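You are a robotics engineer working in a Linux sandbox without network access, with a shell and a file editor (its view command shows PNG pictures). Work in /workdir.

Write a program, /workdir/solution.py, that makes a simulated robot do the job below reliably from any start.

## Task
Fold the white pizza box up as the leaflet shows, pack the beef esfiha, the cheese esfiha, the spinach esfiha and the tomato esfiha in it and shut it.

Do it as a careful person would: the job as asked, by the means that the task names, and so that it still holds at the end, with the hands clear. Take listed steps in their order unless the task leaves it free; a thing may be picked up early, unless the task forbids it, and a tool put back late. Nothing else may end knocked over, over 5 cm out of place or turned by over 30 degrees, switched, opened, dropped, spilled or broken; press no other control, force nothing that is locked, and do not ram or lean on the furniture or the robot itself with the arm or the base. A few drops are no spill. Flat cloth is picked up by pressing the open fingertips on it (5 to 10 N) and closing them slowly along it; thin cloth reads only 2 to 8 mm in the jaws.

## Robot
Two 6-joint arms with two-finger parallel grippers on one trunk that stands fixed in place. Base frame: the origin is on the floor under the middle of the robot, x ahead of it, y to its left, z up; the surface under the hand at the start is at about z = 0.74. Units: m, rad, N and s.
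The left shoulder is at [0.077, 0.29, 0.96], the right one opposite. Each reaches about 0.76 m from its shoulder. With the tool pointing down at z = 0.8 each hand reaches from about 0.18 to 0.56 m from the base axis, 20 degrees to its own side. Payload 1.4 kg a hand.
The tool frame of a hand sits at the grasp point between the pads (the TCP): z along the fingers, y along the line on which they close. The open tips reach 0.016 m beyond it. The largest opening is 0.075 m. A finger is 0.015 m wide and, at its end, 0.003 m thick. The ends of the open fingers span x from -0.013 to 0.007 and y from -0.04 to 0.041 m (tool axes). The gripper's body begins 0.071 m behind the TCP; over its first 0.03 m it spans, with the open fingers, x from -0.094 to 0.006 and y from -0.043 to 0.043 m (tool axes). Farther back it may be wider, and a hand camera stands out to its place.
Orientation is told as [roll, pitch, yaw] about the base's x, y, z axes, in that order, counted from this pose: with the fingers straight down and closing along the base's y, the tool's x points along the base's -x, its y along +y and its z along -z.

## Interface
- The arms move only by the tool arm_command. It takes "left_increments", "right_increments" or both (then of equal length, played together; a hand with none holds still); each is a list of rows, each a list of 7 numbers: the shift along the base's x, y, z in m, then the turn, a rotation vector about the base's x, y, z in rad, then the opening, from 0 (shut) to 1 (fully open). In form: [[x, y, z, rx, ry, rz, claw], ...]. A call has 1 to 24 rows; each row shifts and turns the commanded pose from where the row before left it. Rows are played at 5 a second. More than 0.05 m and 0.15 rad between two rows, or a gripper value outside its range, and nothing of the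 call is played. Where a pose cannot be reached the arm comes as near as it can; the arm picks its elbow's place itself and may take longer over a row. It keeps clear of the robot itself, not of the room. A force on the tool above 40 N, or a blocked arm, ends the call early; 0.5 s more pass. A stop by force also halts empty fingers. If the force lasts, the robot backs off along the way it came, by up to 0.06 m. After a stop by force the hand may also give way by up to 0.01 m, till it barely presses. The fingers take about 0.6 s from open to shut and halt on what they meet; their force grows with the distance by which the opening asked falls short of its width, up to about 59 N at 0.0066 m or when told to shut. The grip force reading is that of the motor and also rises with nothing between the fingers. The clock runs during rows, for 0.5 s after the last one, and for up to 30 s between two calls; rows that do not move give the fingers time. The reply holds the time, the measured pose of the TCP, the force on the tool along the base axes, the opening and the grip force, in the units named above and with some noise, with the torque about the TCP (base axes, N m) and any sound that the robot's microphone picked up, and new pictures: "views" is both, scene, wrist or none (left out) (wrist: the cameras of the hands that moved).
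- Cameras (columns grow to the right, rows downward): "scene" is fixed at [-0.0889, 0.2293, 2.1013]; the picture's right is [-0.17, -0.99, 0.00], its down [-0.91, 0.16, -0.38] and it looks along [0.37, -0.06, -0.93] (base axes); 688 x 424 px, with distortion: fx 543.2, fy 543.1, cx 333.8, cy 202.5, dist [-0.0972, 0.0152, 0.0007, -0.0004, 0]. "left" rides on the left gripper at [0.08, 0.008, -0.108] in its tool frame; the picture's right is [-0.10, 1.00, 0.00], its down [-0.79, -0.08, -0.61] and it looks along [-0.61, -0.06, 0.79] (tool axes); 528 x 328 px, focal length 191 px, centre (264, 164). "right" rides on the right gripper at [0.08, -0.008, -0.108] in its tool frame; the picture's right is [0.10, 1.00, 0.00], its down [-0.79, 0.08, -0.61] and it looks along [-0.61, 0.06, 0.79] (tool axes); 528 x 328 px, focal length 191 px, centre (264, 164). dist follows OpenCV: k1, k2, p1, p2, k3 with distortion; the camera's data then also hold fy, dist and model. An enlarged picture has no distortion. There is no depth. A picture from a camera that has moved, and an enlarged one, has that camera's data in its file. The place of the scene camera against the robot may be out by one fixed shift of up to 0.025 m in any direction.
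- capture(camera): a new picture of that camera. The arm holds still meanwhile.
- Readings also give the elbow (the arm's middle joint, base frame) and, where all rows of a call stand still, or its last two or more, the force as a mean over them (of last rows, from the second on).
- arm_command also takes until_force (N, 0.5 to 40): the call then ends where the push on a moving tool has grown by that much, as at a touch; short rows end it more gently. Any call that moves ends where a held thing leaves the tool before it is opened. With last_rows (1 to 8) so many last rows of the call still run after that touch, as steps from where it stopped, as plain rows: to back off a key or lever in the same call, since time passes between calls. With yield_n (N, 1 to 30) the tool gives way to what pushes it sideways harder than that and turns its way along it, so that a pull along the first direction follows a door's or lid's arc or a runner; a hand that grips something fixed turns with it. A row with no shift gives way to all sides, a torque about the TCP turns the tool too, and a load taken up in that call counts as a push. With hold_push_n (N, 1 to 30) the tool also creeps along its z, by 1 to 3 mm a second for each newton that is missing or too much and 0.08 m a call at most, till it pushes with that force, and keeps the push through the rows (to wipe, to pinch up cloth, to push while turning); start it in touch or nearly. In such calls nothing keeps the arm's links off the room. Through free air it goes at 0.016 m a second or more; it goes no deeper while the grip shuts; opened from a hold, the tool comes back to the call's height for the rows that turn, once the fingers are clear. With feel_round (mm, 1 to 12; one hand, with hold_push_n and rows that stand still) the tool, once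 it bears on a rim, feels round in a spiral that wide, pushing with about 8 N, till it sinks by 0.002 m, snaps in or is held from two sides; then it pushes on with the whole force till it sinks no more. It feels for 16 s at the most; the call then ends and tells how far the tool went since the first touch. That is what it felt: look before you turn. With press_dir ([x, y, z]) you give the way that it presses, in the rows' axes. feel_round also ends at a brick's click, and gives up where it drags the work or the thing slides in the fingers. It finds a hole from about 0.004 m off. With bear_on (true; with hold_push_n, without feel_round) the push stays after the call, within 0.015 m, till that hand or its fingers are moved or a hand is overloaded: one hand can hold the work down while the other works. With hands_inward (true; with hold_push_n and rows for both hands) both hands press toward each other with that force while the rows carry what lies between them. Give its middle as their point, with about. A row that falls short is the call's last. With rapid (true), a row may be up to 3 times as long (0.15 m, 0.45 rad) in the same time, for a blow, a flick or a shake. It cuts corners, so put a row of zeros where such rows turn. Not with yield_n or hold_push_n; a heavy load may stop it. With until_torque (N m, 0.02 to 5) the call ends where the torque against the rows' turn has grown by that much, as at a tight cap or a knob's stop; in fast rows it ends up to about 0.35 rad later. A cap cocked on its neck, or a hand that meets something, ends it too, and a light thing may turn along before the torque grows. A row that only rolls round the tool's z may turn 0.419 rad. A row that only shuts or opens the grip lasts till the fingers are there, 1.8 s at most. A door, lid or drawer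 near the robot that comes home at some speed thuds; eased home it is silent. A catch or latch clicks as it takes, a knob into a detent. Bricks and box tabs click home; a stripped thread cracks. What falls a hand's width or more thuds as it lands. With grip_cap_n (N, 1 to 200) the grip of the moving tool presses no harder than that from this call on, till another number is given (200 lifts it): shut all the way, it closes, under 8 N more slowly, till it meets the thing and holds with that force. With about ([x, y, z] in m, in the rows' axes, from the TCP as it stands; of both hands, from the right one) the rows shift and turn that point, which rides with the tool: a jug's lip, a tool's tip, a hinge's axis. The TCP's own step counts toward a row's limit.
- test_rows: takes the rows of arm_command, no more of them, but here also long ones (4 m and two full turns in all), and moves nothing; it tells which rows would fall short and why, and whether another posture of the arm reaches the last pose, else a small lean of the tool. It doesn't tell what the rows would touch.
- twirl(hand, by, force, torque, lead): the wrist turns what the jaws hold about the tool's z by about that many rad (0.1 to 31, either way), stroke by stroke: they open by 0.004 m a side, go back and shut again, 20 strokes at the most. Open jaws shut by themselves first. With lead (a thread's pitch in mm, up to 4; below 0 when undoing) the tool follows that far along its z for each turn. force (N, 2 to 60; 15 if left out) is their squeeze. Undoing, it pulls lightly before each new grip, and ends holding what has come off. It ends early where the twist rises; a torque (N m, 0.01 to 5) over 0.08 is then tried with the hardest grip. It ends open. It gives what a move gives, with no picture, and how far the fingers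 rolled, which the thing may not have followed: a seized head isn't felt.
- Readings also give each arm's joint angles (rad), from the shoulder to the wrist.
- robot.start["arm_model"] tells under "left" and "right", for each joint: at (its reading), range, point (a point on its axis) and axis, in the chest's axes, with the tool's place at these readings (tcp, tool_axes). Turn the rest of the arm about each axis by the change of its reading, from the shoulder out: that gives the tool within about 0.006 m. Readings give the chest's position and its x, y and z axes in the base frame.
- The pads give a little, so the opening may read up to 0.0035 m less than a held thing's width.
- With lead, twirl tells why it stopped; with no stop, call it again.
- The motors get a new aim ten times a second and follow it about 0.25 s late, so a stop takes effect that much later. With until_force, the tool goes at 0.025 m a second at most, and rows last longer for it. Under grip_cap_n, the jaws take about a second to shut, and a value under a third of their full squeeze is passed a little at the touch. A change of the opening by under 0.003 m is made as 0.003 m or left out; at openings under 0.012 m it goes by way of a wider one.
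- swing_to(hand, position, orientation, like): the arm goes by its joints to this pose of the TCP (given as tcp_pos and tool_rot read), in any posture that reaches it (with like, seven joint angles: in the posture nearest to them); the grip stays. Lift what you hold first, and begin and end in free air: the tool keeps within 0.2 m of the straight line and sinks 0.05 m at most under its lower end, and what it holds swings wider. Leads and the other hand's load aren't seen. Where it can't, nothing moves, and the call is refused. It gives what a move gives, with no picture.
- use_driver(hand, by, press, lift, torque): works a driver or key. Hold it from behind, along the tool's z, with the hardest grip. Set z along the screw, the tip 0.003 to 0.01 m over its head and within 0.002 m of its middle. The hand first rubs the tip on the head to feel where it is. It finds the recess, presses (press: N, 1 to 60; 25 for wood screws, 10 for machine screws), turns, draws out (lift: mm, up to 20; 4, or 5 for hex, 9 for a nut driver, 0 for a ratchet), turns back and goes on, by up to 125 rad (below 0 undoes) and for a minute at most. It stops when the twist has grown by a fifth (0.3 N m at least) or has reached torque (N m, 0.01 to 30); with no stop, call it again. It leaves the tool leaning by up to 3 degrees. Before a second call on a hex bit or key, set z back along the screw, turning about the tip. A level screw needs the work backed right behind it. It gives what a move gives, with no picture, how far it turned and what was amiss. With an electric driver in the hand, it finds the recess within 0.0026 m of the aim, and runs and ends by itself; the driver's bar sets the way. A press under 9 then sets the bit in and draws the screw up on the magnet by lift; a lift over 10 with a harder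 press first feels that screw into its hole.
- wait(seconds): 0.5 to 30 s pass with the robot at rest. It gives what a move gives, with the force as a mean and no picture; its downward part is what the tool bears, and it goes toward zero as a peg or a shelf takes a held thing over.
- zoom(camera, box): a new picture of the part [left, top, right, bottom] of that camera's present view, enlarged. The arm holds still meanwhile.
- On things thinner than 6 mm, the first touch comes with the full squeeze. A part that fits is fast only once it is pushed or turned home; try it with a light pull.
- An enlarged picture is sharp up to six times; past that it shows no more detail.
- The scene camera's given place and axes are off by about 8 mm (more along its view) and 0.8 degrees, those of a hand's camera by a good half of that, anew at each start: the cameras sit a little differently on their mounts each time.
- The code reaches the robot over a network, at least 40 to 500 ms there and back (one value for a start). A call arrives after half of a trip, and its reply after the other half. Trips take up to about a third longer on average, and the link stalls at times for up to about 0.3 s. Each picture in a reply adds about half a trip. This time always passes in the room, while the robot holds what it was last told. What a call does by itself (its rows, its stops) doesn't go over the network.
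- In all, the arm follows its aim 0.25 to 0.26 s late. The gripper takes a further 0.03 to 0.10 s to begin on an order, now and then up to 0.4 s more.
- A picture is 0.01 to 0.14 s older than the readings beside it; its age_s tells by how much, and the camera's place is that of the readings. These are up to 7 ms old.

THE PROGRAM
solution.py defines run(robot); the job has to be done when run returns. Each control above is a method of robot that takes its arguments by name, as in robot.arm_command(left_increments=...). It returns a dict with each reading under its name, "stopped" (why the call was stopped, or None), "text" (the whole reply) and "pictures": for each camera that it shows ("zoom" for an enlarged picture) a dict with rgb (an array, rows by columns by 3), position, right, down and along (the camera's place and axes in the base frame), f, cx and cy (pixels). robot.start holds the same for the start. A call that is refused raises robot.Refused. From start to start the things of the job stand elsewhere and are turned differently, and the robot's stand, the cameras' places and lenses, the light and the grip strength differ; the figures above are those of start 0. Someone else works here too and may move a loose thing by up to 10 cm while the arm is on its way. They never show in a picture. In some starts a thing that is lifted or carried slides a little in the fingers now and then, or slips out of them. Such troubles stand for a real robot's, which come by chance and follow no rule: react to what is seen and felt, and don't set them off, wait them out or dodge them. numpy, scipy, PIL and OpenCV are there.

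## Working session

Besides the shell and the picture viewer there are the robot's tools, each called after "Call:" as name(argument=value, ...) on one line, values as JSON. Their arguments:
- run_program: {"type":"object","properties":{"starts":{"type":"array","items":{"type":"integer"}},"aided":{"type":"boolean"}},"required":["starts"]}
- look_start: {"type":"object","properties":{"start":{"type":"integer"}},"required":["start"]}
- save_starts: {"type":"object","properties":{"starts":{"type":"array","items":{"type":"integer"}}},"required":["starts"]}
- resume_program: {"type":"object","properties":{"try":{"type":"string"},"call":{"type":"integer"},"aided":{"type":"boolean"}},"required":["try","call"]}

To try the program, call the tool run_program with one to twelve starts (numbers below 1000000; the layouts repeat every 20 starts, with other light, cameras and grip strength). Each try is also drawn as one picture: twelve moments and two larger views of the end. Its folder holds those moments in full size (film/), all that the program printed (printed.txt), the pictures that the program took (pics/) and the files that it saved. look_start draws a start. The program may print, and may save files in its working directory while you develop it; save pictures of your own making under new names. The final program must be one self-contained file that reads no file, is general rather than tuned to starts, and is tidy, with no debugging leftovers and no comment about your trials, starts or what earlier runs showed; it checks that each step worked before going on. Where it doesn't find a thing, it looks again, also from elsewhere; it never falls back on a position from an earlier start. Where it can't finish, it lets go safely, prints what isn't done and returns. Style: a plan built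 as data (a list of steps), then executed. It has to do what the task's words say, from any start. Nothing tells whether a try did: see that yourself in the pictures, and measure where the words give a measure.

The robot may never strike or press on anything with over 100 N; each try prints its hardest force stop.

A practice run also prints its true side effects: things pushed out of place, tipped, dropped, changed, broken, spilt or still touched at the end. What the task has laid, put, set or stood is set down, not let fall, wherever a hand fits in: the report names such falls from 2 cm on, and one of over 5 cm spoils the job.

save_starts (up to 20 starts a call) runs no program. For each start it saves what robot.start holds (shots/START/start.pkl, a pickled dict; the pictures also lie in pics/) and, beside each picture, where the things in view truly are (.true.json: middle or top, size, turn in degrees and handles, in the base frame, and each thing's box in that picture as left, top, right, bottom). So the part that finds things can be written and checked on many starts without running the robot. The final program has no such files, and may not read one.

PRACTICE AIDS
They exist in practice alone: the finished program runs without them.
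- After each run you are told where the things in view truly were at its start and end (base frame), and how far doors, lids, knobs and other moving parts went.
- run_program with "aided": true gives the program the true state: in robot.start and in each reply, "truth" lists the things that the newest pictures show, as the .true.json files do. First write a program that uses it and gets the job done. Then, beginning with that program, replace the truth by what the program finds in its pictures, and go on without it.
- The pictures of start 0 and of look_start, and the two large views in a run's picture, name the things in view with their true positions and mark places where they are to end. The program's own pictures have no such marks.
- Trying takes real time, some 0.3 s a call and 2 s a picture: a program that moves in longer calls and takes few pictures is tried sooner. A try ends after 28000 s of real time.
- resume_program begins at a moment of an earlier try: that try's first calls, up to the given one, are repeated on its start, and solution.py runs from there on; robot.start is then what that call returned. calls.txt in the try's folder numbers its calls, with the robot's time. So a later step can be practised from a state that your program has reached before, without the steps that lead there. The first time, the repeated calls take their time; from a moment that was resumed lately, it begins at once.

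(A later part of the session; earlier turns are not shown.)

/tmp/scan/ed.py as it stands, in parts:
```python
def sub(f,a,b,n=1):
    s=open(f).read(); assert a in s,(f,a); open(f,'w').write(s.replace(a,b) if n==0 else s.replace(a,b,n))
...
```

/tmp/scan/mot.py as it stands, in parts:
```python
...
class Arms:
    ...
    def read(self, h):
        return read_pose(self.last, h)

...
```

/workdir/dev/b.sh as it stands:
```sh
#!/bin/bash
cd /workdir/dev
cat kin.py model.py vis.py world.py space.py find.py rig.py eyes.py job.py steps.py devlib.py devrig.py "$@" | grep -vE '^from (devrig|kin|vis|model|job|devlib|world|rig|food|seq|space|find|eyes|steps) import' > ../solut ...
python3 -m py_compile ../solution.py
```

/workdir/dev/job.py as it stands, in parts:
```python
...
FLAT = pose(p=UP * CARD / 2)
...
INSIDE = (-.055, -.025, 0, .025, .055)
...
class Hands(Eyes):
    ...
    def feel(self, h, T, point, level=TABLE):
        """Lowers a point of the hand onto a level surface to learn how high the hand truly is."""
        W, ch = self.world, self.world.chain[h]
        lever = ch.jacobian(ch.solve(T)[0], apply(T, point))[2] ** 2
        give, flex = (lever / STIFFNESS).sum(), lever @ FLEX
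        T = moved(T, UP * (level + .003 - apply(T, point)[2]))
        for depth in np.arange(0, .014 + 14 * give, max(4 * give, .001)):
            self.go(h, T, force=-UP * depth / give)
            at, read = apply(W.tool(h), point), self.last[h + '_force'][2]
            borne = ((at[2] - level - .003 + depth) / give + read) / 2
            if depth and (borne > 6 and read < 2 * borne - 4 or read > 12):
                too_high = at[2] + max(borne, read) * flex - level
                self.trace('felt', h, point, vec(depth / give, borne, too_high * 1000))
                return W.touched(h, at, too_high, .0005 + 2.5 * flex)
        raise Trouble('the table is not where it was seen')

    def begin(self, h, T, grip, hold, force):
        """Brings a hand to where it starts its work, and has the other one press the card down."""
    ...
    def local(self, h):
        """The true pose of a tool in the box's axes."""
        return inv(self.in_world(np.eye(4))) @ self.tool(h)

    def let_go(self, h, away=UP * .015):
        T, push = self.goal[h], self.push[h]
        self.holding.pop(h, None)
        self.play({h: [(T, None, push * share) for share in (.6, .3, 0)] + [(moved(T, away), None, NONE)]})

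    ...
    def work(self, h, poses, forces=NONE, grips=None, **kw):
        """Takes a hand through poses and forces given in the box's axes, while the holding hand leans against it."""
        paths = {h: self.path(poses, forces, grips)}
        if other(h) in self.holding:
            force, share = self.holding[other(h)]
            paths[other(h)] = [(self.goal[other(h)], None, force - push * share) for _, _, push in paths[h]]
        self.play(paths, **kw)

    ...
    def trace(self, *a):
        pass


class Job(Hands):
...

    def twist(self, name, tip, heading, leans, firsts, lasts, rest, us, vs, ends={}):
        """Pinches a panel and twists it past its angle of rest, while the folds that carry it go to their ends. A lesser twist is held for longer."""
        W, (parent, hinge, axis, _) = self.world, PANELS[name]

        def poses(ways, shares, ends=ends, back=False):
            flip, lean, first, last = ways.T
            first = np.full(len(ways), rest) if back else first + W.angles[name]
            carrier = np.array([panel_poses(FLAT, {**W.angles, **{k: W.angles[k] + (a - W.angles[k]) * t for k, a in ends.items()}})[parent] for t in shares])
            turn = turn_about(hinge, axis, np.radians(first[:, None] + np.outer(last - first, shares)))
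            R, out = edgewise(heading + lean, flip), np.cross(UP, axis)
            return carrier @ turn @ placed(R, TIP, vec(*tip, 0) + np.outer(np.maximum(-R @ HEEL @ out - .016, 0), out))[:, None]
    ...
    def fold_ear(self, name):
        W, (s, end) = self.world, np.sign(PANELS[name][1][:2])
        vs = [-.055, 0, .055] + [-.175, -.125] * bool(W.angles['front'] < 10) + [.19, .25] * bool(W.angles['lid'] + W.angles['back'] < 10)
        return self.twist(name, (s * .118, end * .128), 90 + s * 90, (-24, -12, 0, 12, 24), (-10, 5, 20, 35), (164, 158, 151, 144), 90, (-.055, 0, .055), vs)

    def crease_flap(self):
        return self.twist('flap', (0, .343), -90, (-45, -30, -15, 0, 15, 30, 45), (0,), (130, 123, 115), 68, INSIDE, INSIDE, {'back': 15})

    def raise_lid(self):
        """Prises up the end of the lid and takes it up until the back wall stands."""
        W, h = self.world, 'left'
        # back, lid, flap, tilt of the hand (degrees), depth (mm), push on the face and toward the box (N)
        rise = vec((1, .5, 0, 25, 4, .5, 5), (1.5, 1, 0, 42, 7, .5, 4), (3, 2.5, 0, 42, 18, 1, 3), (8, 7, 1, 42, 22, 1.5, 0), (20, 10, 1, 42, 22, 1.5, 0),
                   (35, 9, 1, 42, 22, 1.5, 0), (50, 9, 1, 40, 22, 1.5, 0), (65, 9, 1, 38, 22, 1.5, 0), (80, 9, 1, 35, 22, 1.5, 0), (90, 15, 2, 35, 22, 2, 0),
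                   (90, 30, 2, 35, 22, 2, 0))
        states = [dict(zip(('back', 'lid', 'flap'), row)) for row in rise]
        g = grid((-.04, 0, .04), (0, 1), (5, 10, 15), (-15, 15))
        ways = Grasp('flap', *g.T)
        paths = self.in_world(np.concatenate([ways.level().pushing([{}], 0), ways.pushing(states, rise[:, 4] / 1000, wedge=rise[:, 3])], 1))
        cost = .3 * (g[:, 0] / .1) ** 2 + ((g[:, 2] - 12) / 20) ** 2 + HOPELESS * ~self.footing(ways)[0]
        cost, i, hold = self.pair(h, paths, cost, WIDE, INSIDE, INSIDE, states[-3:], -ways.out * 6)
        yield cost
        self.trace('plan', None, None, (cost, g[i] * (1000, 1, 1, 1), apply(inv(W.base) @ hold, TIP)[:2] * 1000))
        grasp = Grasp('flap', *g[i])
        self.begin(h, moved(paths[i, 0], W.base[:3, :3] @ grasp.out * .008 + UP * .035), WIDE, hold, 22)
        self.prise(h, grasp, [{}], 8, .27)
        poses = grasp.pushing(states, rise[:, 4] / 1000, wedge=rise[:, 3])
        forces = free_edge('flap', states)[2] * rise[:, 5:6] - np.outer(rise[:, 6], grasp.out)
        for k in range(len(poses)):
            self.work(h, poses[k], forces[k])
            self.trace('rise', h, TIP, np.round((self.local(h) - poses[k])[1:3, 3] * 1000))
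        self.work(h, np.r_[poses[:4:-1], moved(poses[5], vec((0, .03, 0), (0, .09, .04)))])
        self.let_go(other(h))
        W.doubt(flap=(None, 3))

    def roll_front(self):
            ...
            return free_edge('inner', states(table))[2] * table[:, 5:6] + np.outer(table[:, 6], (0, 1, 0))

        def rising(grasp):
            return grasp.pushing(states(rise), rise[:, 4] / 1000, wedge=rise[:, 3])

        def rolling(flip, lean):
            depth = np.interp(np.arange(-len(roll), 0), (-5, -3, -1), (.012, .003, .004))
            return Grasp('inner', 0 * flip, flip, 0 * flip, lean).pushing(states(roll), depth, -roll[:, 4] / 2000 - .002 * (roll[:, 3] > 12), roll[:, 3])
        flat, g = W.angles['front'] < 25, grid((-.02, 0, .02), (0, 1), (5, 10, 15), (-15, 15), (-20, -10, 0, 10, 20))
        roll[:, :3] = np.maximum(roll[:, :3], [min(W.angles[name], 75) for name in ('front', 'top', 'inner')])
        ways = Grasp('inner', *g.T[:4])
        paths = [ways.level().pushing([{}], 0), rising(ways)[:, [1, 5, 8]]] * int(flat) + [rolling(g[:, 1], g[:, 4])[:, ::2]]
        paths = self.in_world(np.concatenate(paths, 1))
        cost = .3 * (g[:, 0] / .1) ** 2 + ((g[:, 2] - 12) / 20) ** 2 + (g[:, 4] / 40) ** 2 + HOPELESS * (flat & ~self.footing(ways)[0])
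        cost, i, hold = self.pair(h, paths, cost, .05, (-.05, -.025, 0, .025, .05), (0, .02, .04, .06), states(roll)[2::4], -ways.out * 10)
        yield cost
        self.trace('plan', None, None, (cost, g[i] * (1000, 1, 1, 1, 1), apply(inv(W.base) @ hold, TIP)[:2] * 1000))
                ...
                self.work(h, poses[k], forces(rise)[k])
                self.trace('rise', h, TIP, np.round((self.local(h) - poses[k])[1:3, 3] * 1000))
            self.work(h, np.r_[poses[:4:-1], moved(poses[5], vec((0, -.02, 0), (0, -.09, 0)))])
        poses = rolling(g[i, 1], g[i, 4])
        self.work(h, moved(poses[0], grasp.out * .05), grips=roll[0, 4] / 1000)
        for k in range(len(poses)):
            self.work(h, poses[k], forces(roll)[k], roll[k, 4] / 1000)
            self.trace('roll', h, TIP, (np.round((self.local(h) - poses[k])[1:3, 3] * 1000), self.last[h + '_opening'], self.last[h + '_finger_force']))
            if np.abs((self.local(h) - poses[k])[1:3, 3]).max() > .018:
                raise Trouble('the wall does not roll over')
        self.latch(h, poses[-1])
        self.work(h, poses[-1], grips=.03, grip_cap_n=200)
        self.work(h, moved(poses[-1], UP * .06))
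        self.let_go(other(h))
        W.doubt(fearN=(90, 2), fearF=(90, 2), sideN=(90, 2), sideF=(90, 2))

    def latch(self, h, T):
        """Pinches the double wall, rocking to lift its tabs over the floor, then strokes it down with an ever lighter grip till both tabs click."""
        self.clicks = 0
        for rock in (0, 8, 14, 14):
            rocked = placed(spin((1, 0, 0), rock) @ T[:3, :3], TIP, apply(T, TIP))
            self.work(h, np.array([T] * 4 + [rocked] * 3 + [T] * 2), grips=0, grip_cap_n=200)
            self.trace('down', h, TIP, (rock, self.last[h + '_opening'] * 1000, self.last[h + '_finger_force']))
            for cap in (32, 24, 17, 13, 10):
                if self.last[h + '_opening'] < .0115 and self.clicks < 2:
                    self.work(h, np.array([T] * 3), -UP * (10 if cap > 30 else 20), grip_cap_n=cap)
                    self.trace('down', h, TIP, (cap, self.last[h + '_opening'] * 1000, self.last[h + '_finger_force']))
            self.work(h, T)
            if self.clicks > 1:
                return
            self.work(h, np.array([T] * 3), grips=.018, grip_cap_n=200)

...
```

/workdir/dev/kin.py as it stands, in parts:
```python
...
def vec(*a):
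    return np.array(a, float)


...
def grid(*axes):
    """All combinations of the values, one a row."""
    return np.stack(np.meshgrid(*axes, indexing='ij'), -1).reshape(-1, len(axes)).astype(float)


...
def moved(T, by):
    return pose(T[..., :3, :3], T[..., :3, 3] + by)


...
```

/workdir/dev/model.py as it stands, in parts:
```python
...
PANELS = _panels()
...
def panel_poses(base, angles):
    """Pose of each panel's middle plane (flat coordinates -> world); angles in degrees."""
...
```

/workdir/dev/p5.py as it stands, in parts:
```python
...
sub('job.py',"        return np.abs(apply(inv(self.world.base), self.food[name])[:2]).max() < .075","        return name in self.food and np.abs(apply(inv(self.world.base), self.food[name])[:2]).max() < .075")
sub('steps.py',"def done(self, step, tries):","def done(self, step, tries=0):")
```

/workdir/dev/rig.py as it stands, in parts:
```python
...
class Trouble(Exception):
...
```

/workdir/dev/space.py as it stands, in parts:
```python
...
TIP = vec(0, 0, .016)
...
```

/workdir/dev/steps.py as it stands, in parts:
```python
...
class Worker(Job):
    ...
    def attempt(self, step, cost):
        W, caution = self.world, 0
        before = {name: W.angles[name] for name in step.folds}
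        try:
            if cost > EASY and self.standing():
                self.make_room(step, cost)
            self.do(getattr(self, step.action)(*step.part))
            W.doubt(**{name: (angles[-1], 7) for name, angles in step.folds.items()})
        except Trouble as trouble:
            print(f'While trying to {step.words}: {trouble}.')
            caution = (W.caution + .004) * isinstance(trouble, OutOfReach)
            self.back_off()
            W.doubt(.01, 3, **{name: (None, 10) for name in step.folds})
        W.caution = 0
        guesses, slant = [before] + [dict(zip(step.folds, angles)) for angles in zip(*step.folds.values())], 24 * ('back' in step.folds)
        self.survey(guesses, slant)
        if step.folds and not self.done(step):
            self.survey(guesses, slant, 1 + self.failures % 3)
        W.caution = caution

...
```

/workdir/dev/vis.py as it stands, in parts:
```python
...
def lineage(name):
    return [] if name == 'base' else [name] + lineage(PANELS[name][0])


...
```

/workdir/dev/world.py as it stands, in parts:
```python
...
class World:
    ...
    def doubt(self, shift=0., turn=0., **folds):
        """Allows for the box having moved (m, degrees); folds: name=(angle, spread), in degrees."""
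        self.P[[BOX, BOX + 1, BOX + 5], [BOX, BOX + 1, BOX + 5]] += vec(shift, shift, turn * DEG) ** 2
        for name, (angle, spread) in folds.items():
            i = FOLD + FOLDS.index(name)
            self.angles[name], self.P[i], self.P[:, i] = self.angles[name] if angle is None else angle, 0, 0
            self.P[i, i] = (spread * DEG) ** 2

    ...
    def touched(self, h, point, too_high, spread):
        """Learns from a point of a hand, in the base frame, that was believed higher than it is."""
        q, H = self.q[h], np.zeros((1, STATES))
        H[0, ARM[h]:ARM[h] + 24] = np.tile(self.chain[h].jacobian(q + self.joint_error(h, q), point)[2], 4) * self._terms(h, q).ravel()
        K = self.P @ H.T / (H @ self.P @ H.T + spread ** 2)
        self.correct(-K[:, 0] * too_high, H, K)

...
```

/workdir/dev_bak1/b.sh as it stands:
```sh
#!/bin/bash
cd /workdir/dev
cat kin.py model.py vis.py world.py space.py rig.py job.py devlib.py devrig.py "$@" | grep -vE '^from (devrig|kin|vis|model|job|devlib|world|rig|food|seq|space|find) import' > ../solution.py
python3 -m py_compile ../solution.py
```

```bash
cd /workdir/dev; ls ../runs/076_*/trace.txt | wc -l; grep -h "==" ../runs/076_*/trace.txt | grep -i -E "roll|front" | cut -c1-40 | sed 's/ [0-9.]* @.*//' | sort | uniq -c | head; grep -h -A1 -E "== roll" ../runs/07[36]_*/trace.txt | grep plan | cut -c1-120 | head -40
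```

```text
12
     13 == fold in the far front ear
     24 == fold in the near front ear
      1 == roll the front wall over the ears 0.1
      5 == roll the front wall over the ears 0.2
      1 == roll the front wall over the ears 0.3
      1 == roll the front wall over the ears 0.4
312 plan (0.2281699484041269, array([ 0.,  1., 10., 15., 10.]), array([-0.7, 39.4])) 
281 plan (0.17712951281780615, array([  0.,   1.,   5., -15.,   0.]), array([-0.7, 39.3])) 
303 plan (0.2976971762092662, array([ 0.,  1.,  5., 15., 10.]), array([ 0.7, 40.6])) 
282 plan (0.1786519275268763, array([  0.,   1.,   5., -15.,   0.]), array([-2.9, 35.7])) 
288 plan (0.1630372496026651, array([ 0.,  1.,  5., 15.,  0.]), array([-0.6, 39.3])) 
278 plan (0.26674569094164285, array([ 0.,  1.,  5., 15., 10.]), array([-2.2, 35.3])) 
310 plan (0.2748575340562437, array([ 0.,  1.,  5., 15., 10.]), array([-2.9, 35.7])) 
287 plan (0.47303333213833143, array([20.,  1.,  5., 15., 20.]), array([-27.9,  34.8])) 
293 plan (0.16371720297688616, array([ 0.,  1.,  5., 15.,  0.]), array([ 2.7, 42.5])) 
308 plan (0.17772289419200182, array([ 0.,  1., 10., 15.,  0.]), array([-1. , 57.5])) 
281 plan (0.1701317935235453, array([ 0.,  1.,  5., 15.,  0.]), array([-2.9, 35.8])) 
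356 plan (0.25937387435506803, array([-20.,   1.,   5.,  15.,   0.]), array([-2.6, 35.5])) 
285 plan (0.1722630111249557, array([ 0.,  1.,  5., 15.,  0.]), array([-0.7, 39.4])) 
273 plan (0.17716901774781416, array([ 0.,  1.,  5., 15.,  0.]), array([-0.7, 39.3])) 
274 plan (0.39511617371646507, array([ 0.,  1.,  5., 15., 10.]), array([ 0.8, 40.5])) 
283 plan (0.19288417954437193, array([ 0.,  1., 10., 15., 10.]), array([-0.7, 39.4])) 
304 plan (0.14738149213206203, array([  0.,   1.,  10., -15.,   0.]), array([ 2.8, 42.2])) 
```

```bash
cd /workdir/dev; cat > t77.py <<'E'
import sys,glob,re,collections
tab=collections.defaultdict(lambda:[0,0,[]])
for run in sys.argv[1:]:
  for d in sorted(glob.glob(f'/workdir/runs/{run}_*')):
    try: txt=open(d+'/brief.txt').read()
    except: continue
    blks=txt.split('== ')[1:]
    names=[re.sub(r' [\d.]+ @.*','',b.split('\n')[0]) for b in blks]
    for k,(blk,name) in enumerate(zip(blks,names)):
        if name.startswith(('end','pack','shut')): continue
        plan=[l for l in blk.split('\n') if ' plan ' in l]
        if not plan: continue
        pl=plan[-1]; hand='R' if "'right'" in pl else 'L' if "'left'" in pl else '-'
        g=[round(float(x)) for x in re.findall(r'array\(\[(.*?)\]\)',pl)[0].split(',')]
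        kind='ear' if ' ear' in name and 'roll' not in name else 'flap' if 'flap' in name else 'side' if 'side' in name else 'wing' if 'wing' in name else name[:10]
        short=name.replace('fold in the ','').replace('raise the ','')[:14]
        key=(kind,short,hand,tuple(g[:1]) if kind in('ear','flap') else (g[1],g[3]) if len(g)>3 else tuple(g))
        fail=name in names[k+1:]
        tab[key][fail]+=1
        if fail: tab[key][2].append(d[-11:].replace('_start',':')+str(g).replace(' ',''))
for k in sorted(tab): print(*k[1:],tab[k][0],'ok',tab[k][1],'bad',*tab[k][2][:5])
E
python3 t77.py 076 079 | cut -c1-200
```

```text
far back ear L (1,) 23 ok 10 bad 076:20[1,0,-10,164] 076:26[1,0,-10,164] 076:31[1,0,-10,164] 076:34[1,0,5,164] 076:35[1,0,-10,164]
far front ear L (0,) 12 ok 6 bad 076:20[0,0,20,164] 076:23[0,0,20,164] 076:36[0,0,20,164] 076:37[0,0,20,164] 076:38[0,0,20,164]
far front ear R (0,) 8 ok 1 bad 079:52[0,0,-10,144]
near back ear L (1,) 20 ok 5 bad 076:39[1,0,20,164] 076:39[1,-12,5,164] 076:39[1,0,5,164] 076:39[1,-24,-10,164] 076:39[1,0,5,158]
near back ear R (1,) 1 ok 0 bad
near front ear L (0,) 17 ok 4 bad 076:21[0,-12,-10,158] 076:21[0,-12,-10,158] 076:21[0,-12,5,158] 076:31[0,-12,-10,158]
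near front ear R (0,) 6 ok 9 bad 076:21[0,12,20,164] 076:21[0,12,5,164] 076:26[0,12,20,164] 076:26[0,12,5,158] 076:26[0,-12,20,164]
flap L (1,) 20 ok 0 bad
back wall and  - (0, -15) 20 ok 0 bad
roll the front - (0, 15) 0 ok 3 bad 079:50[20,0,5,15,20] 079:50[20,0,5,15,20] 079:50[20,0,5,15,20]
roll the front - (1, -15) 4 ok 0 bad
roll the front - (1, 15) 16 ok 0 bad
far side wall L (0, -15) 4 ok 0 bad
far side wall L (1, -15) 19 ok 0 bad
near side wall L (0, 15) 17 ok 0 bad
near side wall L (1, 15) 2 ok 0 bad
near side wall R (0, -15) 2 ok 0 bad
near side wall R (1, -15) 2 ok 0 bad
far wing L (1, -15) 18 ok 12 bad 076:23[10,1,15,-15] 076:37[25,1,10,-15] 076:37[25,1,10,-15] 076:37[10,1,10,-15] 079:28[10,1,15,-15]
far wing L (1, 15) 2 ok 2 bad 079:42[-10,1,5,15] 079:47[25,1,5,15]
near wing L (0, 15) 20 ok 4 bad 076:35[30,0,5,15] 079:50[-10,0,5,15] 079:52[10,0,5,15] 079:52[30,0,10,15]
```

```bash
cd /workdir/runs; grep -h " felt " 07[69]_*/trace.txt | sed -E 's/.*F \[[^]]*\] \[([^]]*)\].*/\1/' | awk '{print $3}' | sort -n | awk '{a[NR]=$1} END{print NR; for(i=1;i<=6;i++) printf "%s ",a[i]; print ""; for(i=NR-8;i<=NR;i++) printf "%s ",a[i]; print ""; print a[int(NR/2)]}'; cd ../dev; cat model.py find.py | cut -c1-240; grep -n "sideF" ../runs/079_start42/brief.txt | cut -c1-150 | head -12
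```

```text
479
-3.3 -2.8 -2.6 -2.6 -2.6 -2.3 
7.9 8.2 8.3 8.3 8.8 9.5 9.6 10.5 11.4 
0.5
from kin import *

TABLE = 0.74
CARD = 0.003
RING = vec(0, .2361, 0)


def _panels():
    """The die-cut in mm: name -> (parent, hinge point, hinge axis, outline). u across, v toward the lid."""
    def both(half):
        return half + [(-u, v) for u, v in half[::-1]]
    P = {
        'base': (None, (0, 0), (1, 0), both([(91.5, -96.6), (91.5, 96.6)])),
        'front': ('base', (0, -96.6), (-1, 0), both([(91.6, -144.5), (91.6, -96.6)])),
        'top': ('front', (0, -144.5), (-1, 0), both([(88.5, -151.4), (88.5, -144.5)])),
        'inner': ('top', (0, -151.4), (-1, 0), both([(33, -197), (35, -200), (65.5, -200), (67.5, -197), (85.8, -197), (88.5, -151.4)])),
        'back': ('base', (0, 96.6), (1, 0), both([(90.4, 96.6), (90.4, 144.7)])),
        'lid': ('back', (0, 144.7), (1, 0), both([(87, 144.7), (87, 327.5)])),
        'flap': ('lid', (0, 327.5), (1, 0), both([(82, 327.5), (70.6, 366.7)])),
    }
    for s, tag in ((-1, 'N'), (1, 'F')):
        def side(pts):
            return [(s * u, v) for u, v in pts][::s]
        P['side' + tag] = ('base', (s * 91.5, 0), (0, -s), side([(91.5, -93.3), (139.2, -93.3), (139.2, 93.3), (91.5, 93.3)]))
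        P['fear' + tag] = ('side' + tag, (s * 116, -93.2), (-1, 0), side([(94.3, -152.8), (127, -152.8), (137.3, -133), (137.3, -93.2), (94.3, -93.2)]))
        P['bear' + tag] = ('side' + tag, (s * 116, 93.2), (1, 0), side([(94.3, 93.2), (137.3, 93.2), (137.3, 128.4), (127.2, 148.4), (94.3, 148.4)]))
        P['wing' + tag] = ('lid', (s * 87, 236), (0, -s), side([(87, 150.8), (94.5, 152.2), (103, 157.8), (110.7, 166.9), (119, 179.3), (126.6, 194), (126.6, 304.5), (87, 320)]))
    return {k: (p, vec(*h, 0) / 1000, vec(*a, 0), np.array(o, float) / 1000) for k, (p, h, a, o) in P.items()}


PANELS = _panels()
FOLDS = [k for k in PANELS if k != 'base']


def panel_poses(base, angles):
    """Pose of each panel's middle plane (flat coordinates -> world); angles in degrees."""
    out = {'base': base}
    for name in FOLDS:
        parent, point, axis, _ = PANELS[name]
        out[name] = out[parent] @ turn_about(point, axis, np.radians(angles.get(name, 0)))
    return out


def box_pose(x, y, yaw):
    return pose(spin(UP, np.degrees(yaw)), np.stack([x, y, 0 * x + TABLE + CARD / 2], -1))


def hand_shapes(opening):
    """Convex parts of a hand, in tool coordinates."""
    cuts = [grid((-.006, .007), (0, .002), (.016,)), grid((-.036, .007), (0, .008), (-.014,)),
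            np.r_[grid((-.075, .008), (0,), (-.05,)), grid((-.075, -.004), (.035,), (-.055,))], grid((-.094, .008), (0, .035), (-.068,))]
    fingers = [(np.r_[a, b] + [0, opening / 2, 0]) * [1, s, 1] for a, b in zip(cuts, cuts[1:]) for s in (-1, 1)]
    return fingers + [grid((-.094, .008), (-.052, .052), (-.062, -.085)), grid((-.09, -.012), (-.033, .033), (-.085, -.18)),
                      grid((-.02, .08), (-.012, .012), (-.125, -.135)), grid((.065, .11), (-.022, .022), (-.095, -.14))]
from space import *

FOOD_RADIUS, FOOD_HEIGHT, FOOD_FLOOR = .027, .017, TABLE + .004
# Each filling's red less green and green less blue, as shares of the crust's red less blue. Glare leaves these as they are.
FILLINGS = {'beef': (.4, .1), 'cheese': (.3, 1), 'spinach': (-.4, .45), 'tomato': (1.15, .1)}
FOOD_POINTS = np.vstack([spin(UP, np.arange(0, 360, 15)) @ vec(r, 0, FOOD_HEIGHT) for r in (.009, .018, FOOD_RADIUS)])
TRAY = vec(.15, .0775)
TRAY_CORNERS = vec((1, 1, 1), (-1, 1, 1), (-1, -1, 1), (1, -1, 1)) * (*TRAY, .006)
TRAY_SIDES = np.roll(TRAY_CORNERS, -1, 0) - TRAY_CORNERS
TRAY_RIM = (TRAY_CORNERS[:, None] + TRAY_SIDES[:, None] * np.linspace(.01, .99, 30)[:, None]).reshape(-1, 3)


def brightening(views, xs, things):
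    """How much brighter the bare table gets at each x, for each y in each view; nan where it is not seen."""
    ys, steps = np.arange(-.35, .62, .005), []
    bare = cKDTree(things[:, :2]).query(grid(xs, ys), distance_upper_bound=.012)[0].reshape(len(xs), -1) > 1
    for v in views:
        (before, seen), (behind, seen_too) = (v.from_above(xs + d, ys, TABLE) for d in (-.005, .005))
        steps.append(np.where(seen & seen_too & bare, np.clip(np.log((behind.mean(2) + 10) / (before.mean(2) + 10)), -.7, .7), np.nan))
    return np.hstack(steps)


def foot_of_stands(views, card):
    """Where the bright leaflets rise from the table behind the card, or None."""
    xs = np.arange(card[:, 0].max() - .01, .95, .002)
    steps = brightening(views, xs, card)
    step = np.nansum(steps, 1) / (np.isfinite(steps).sum(1) + 25)
    return xs[step.argmax()] if step.max() > .15 else None


def table_edge(views, things, far):
    """Where the table's top follows on its dark front; the robot's own front if no edge is to be seen."""
    xs = np.arange(.17, far - .3, .002)
    steps = brightening(views, xs, things)
    nearly = maximum_filter1d(np.nan_to_num(steps), 5, axis=0)
    step = vec(*(np.percentile(row[seen], 35) if seen.sum() > 30 else 0 for row, seen in zip(nearly, np.isfinite(steps))))
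    return xs[step > .9 * step.max()].mean() if step.max() > .305 else PLATFORM[1][0]


def find_food(view, far):
    """The esfihas that a view shows whole and not too aslant: filling -> place. They are the round blots of colour of their size."""
    step = .0015
    xs, ys = np.arange(.1, far + .04, step), np.arange(-.55, .45, step)
    rgb, seen = view.from_above(xs, ys, FOOD_FLOOR + FOOD_HEIGHT * .55)
    light = rgb.sum(2)
    rgb = (rgb + 4) / np.median(rgb[seen & (light >= np.percentile(light[seen], 80))] + 4, axis=0)
    blots = binary_fill_holes(cv2.morphologyEx(np.uint8((rgb.min(2) < .7 * rgb.max(2)) & seen), cv2.MORPH_CLOSE, np.ones((5, 5))))
    offsets = grid(*[np.arange(-25, 26)] * 2).reshape(51, 51, 2) * step
    r = np.linalg.norm(offsets, axis=2) / FOOD_RADIUS
    disc, round_it = r < .95, (r > 1.15) & (r < 1.35)
    match = cv2.filter2D(np.float32(blots), -1, np.float32(disc / disc.sum() - round_it / round_it.sum()))[25:-25, 25:-25]
    found = {}
    while match.max() > .6:
        i, j = np.unravel_index(match.argmax(), match.shape)
        match[max(i - 25, 0):i + 26, max(j - 25, 0):j + 26] = 0
        patch = np.s_[i:i + 51, j:j + 51]
        off = offsets[blots[patch] & (r < 1.3)].mean(0)
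        at = np.r_[off + (xs[i + 25], ys[j + 25]), FOOD_FLOOR]
        ray = unit(at - view.T[:3, 3])
        on_top = np.linalg.norm(offsets - off + ray[:2] / ray[2] * FOOD_HEIGHT * .4, axis=2) / FOOD_RADIUS
        filling, crust = (np.median(rgb[patch][part], axis=0) for part in (on_top < .55, (on_top > .8) & (on_top < .97)))
        if seen[patch][r < 1].mean() > .93 and ray[2] < -.55 and .65 < crust[1] / crust[0] < 1 and crust[2] < .9 * crust[1]:
            hue = -np.diff(filling) / (crust[0] - crust[2])
            found.setdefault(min(FILLINGS, key=lambda k: np.linalg.norm(hue - FILLINGS[k])), at)
    return found


def find_tray(view, food):
    """The tray's pose: where its outline lies best on the view's edges, under the esfihas."""
    g = grid(*[np.arange(-.09, .091, .006)] * 2, np.radians(np.arange(-90, 90, 3)))
    places = box_pose(*(g + np.r_[food.mean(0)[:2], 0]).T)
    places = places[(np.abs(apply(inv(places), food)[..., :2]) < TRAY - .02).all((1, 2))]
    return best_places(view, places, TRAY_RIM, np.repeat(TRAY_SIDES, 30, 0), np.zeros(120, bool), .008, 1)[0] if len(places) else None


def food_shift(before, after, at):
    """How far the esfiha that one view shows at this place lies off it in another view, however aslant."""
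    then, now = (view.from_above(at[0] + steps, at[1] + steps, FOOD_FLOOR + FOOD_HEIGHT * .6)[0]
                 for view, steps in ((before, np.arange(-15, 16) * .002), (after, np.arange(-40, 41) * .002)))
    match = cv2.matchTemplate(now, then, cv2.TM_CCOEFF_NORMED)
    return vec(*np.unravel_index(match.argmax(), match.shape), 25) * .002 - .05
5:120 box [291. 162.   9.] [13.5 -0.2 -0.1] bearF=-13(-1) sideF=87(+0) fearF=-13(-3)
7:120 plan (0.0, 'left', 'sideF', array([0., 0., 0.])) 
8:126 pinched l [93.4 -0.6 26. ] F [-1.  0.  0.] 2.6 sideF=90 fearF=-13 bearF=-13 [11.9 -2.2 -0.2]
19:205 pinched l [ 79.5 127.8  30.7] F [-0.  2.  1.] 0.0 bearF=-6 sideF=70 [14.2 -1.7 -0.2]
21:214 box [379. 171.  -8.] [14.9 -1.2 -0.3] bearF=-6(-4) sideF=70(+17)
22:218 box [375. 171.  -8.] [10.7 -1.3 -0.6] sideF=70(+17)
27:238 box [378. 172.  -8.] [14.9 -1.  -0.2] sideF=70(+17)
28:242 box [375. 172.  -8.] [12.5 -0.7 -0.8] sideF=70(+17)
33:263 box [378. 172.  -8.] [15.5 -0.8 -0.1] sideF=70(+17)
34:267 box [377. 174.  -7.] [14.7  0.7  0.3] sideF=70(+17)
39:280 box [373. 125.   0.] [12.9  0.3 -0.4] sideF=70(+17)
41:292 pinched l [108.  135.5  30. ] F [ 3. -3.  5.] 1.9 bearF=-18 sideF=87 [12.8 -0.5 -0.2]
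```

```bash
cd /workdir/dev; cat ed.py; grep -n "def lineage" -A4 vis.py; python3 - <<'E'
from ed import *
f='job.py'
sub(f,"flat, g = W.angles['front'] < 25, grid((-.02, 0, .02), (0, 1), (5, 10, 15)","flat, g = W.angles['front'] < 25, grid((-.02, 0, .02), (1,), (5, 10, 15)")
sub(f,"""                self.trace('rise', h, TIP, np.round((self.local(h) - poses[k])[1:3, 3] * 1000))
            self.work(h, np.r_[poses[:4:-1], moved(poses[5], vec((0, -.02, 0), (0, -.09, 0)))])
        poses = rolling(g[i, 1], g[i, 4])
""","""                self.trace('rise', h, TIP, np.round((self.local(h) - poses[k])[1:3, 3] * 1000))
                self.keep_to(h, poses[k], 'the wall does not rise')
            self.work(h, np.r_[poses[:4:-1], moved(poses[5], vec((0, -.02, 0), (0, -.09, 0)))])
        poses, self.clicks = rolling(g[i, 1], g[i, 4]), 0
""")
sub(f,"""            if np.abs((self.local(h) - poses[k])[1:3, 3]).max() > .018:
                raise Trouble('the wall does not roll over')
""","""            self.keep_to(h, poses[k], 'the wall does not roll over')
""")
sub(f,"""        self.clicks = 0
        for rock""","""        for rock""")
sub(f,"""            for cap in (32, 24, 17, 13, 10):
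                if self.last[h + '_opening'] < .0115 and self.clicks < 2:
""","""            if self.last[h + '_opening'] < .004:
                raise Trouble('the wall is not between the fingers')
            for cap in (32, 24, 17, 13, 10):
                if self.last[h + '_opening'] < .0115 and self.clicks < 2:
""")
sub(f,"""    def let_go(self, h, away""","""    def keep_to(self, h, T, otherwise):
        \"\"\"Checks that a hand has got to its pose: one that is far off has met more resistance, or less, than the card offers.\"\"\"
        if np.abs((self.local(h) - T)[1:3, 3]).max() > .018:
            raise Trouble(otherwise)

    def let_go(self, h, away""")
sub(f,"""                self.trace('felt', h, point, vec(depth / give, borne, too_high * 1000))
                return W.touched(h, at, too_high, .0005 + 2.5 * flex)
""","""                self.trace('felt', h, point, vec(depth / give, borne, too_high * 1000))
                if too_high > .016:
                    raise Trouble('the hand has come down on something')
                return W.touched(h, at, too_high, .0005 + 2.5 * flex)
""")
sub(f,"""            first = np.full(len(ways), rest) if back else first + W.angles[name]
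            carrier = np.array([panel_poses(FLAT, {**W.angles, **{k: W.angles[k] + (a - W.angles[k]) * t for k, a in ends.items()}})[parent] for t in shares])
""","""            start = {**W.angles, **rests} if back else W.angles
            first = start[name] + first * (not back)
            carrier = np.array([panel_poses(FLAT, {**start, **{k: start[k] + (a - start[k]) * t for k, a in ends.items()}})[parent] for t in shares])
""")
sub(f,"firsts, lasts, rest, us, vs, ends={}):","firsts, lasts, us, vs, rests, ends):")
sub(f,"""        W, (s, end) = self.world, np.sign(PANELS[name][1][:2])
""","""        W, side, (s, end) = self.world, PANELS[name][0], np.sign(PANELS[name][1][:2])
        upright = {side: 90} if W.angles[side] < 80 else {}
""")
sub(f,"(-10, 5, 20, 35), (164, 158, 151, 144), 90, (-.055, 0, .055), vs)","(-10, 5, 20), (164, 158, 151, 144), (-.055, 0, .055), vs, {name: 90, **upright}, upright)")
sub(f,"(130, 123, 115), 68, INSIDE, INSIDE, {'back': 15})","(130, 123, 115), INSIDE, INSIDE, {'flap': 68}, {'back': 15})")
f='steps.py'
sub(f,"W.doubt(.01, 3, **{name: (None, 10) for name in step.folds})","W.doubt(.01, 3, **{k: (None, 10) for name in step.folds for k in lineage(name)})")
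E
grep -h " down " ../runs/079_*/trace.txt | grep -E "\((0|8|14), " | sed -E 's/.*\((0|8|14), ([0-9.]+),.*/\1 \2/' | sort | uniq -c | tr '\n' ';'; grep -h HEARD ../runs/079_start44/trace.txt | grep -v reach | head -5 | cut -c1-120; grep -h " down " ../runs/079_start44/trace.txt | head -8 | cut -c1-150
```

```text
def sub(f,a,b,n=1):
    s=open(f).read(); assert a in s,(f,a); open(f,'w').write(s.replace(a,b) if n==0 else s.replace(a,b,n))
def between(f,a,b,new):
    s=open(f).read(); i=s.index(a); j=s.index(b,i) if b else len(s); open(f,'w').write(s[:i]+new+s[j:])
90:def lineage(name):
91-    return [] if name == 'base' else [name] + lineage(PANELS[name][0])
92-
93-
94-RIM_MOVED_BY = np.array([[k in lineage(n) for k in FOLDS] for n in RIM_PANEL])
      1 0 0.4;      1 0 8.3;      4 0 8.4;      3 0 8.5;      2 0 8.6;      2 0 8.8;      2 14 0.4;      2 14 8.5;      1 8 0.4;      1 8 8.4;      1 8 8.5;      1 8 8.6;      1 8 8.8;HEARD 154 left : row 1 (row 1: the arm would meet the robot's body; short by 0.003 m and 0.017 rad)
HEARD 155 left : row 1 (row 1: the arm would meet the robot's body; short by 0.005 m and 0.017 rad)
HEARD 319 heard: click, click
HEARD 617 right : row 1 (row 1: the arm would meet the robot's body; short by 0.005 m and 0.017 rad)
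321 down r [  6.7 -92.2  10.8] F [-3. -2.  4.] (0, 8.5, 51.4)  [2.  8.6 0.9]
322 down r [  7.5 -91.8  11.8] F [-4. -3. 14.] (32, 8.8, 32.0)  [2.  8.6 0.9]
323 down r [  7.3 -92.1  12.3] F [-1. -1. 25.] (24, 9.0, 26.2)  [2.  8.6 0.9]
324 down r [  8.7 -91.2   9. ] F [-0. -0. 19.] (17, 9.1, 16.4) inner=97 top=83 [2.  8.6 0.9]
325 down r [  8.7 -91.1   8.8] F [ 0.  0. 18.] (13, 9.0, 16.1)  [2.  8.6 0.9]
326 down r [  8.2 -90.9   6.9] F [-2. -2. 17.] (10, 9.2, 10.7)  [2.  8.6 0.9]
329 down r [  7.2 -92.8   8.5] F [-3. -3.  0.] (8, 8.5, 50.8) inner=96 top=84 [2.  8.6 0.9]
330 down r [  7.5 -92.    9.6] F [-1. -2. 10.] (32, 8.8, 31.7)  [2.  8.6 0.9]
```

```bash
cd /workdir/dev; cat t47.py | cut -c1-200; (timeout 400 python3 t47.py 10 2>&1 | tail -32 | cut -c1-150); cat e21.py; ./b.sh e21.py
```

```text
from dry import *
from t42 import truth
import sys
E=[.205,.155,.155,.305,.155,.255,.305,.205,.255,.255,.355,.305,.305,.155,.255,.255,.305,.155,.205,.255]
def setup(s):
    A=Dry(Fake(s)); T=things(truth(s)); A.world.base=true_box(truth(s)); A.near,A.far=E[s],E[s]+.39
    A.food={k:vec(*T[k+' esfiha']['centre'][:2],FOOD_FLOOR) for k in FILLINGS if k+' esfiha' in T}
    if 'esfiha tray' in T: t=T['esfiha tray']; A.tray=box_pose(*t['centre'][:2],(t['yaw']+90)*DEG)
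    A.world.see_tips=lambda *a: True
    return A
if __name__=='__main__':
  for s in map(int,sys.argv[1:]):
    print('#########',s); A=setup(s); A.mute+=('pinched','gripped','shift','scoop')
    try: A.learn_arm('left'); A.learn_arm('right')
    except Trouble as e: print('calib',e)
    A.go_on(0)
127 plan (0.517206828576803, array([20.,  1.,  5., 15., 20.]), array([-2.8, 35.7])) 
While trying to roll the front wall over the ears: the wall does not rise.
131 BACK OFF the wall does not rise
137 box [410. 185.   0.]  
139 box [410. 185.   0.]  
== roll the front wall over the ears 0.4 37s
139 plan (0.6202923063797959, array([ 0.,  1.,  5., 15., 20.]), array([-2.8, 35.7])) 
While trying to roll the front wall over the ears: the wall does not rise.
143 BACK OFF the wall does not rise
149 box [410. 185.   0.]  
151 box [410. 185.   0.]  
== roll the front wall over the ears 2.4 39s
151 plan (0.04, 'left', 'sideN', array([1., 0., 0.])) 
160 box [410. 125.  -0.]  
160 plan (0.6083776923418586, array([ 20.,   1.,  10., -15.,   0.]), array([-19.2,  41.5])) 
While trying to roll the front wall over the ears: the wall is not between the fingers.
188 BACK OFF the wall is not between the fingers
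194 box [410. 125.  -0.]  
196 box [410. 125.  -0.]  
== roll the front wall over the ears 0.2 43s
196 plan (0.4453037838036348, array([-20.,   1.,  10.,  15.,  10.]), array([ 2.5, 42.6])) 
While trying to roll the front wall over the ears: the wall does not rise.
200 BACK OFF the wall does not rise
206 box [410. 125.  -0.]  
208 box [410. 125.  -0.]  
== roll the front wall over the ears 0.2 44s
208 plan (0.43067985975673145, array([-20.,   1.,  10.,  15.,  10.]), array([ 2.5, 42.6])) 
While trying to roll the front wall over the ears: the wall does not rise.
212 BACK OFF the wall does not rise
218 box [410. 125.  -0.]  
220 box [410. 125.  -0.]  
GAVE UP 6 tries to roll the front wall over the ears have failed
def run(robot):
    DevRig(robot).go_on()
```

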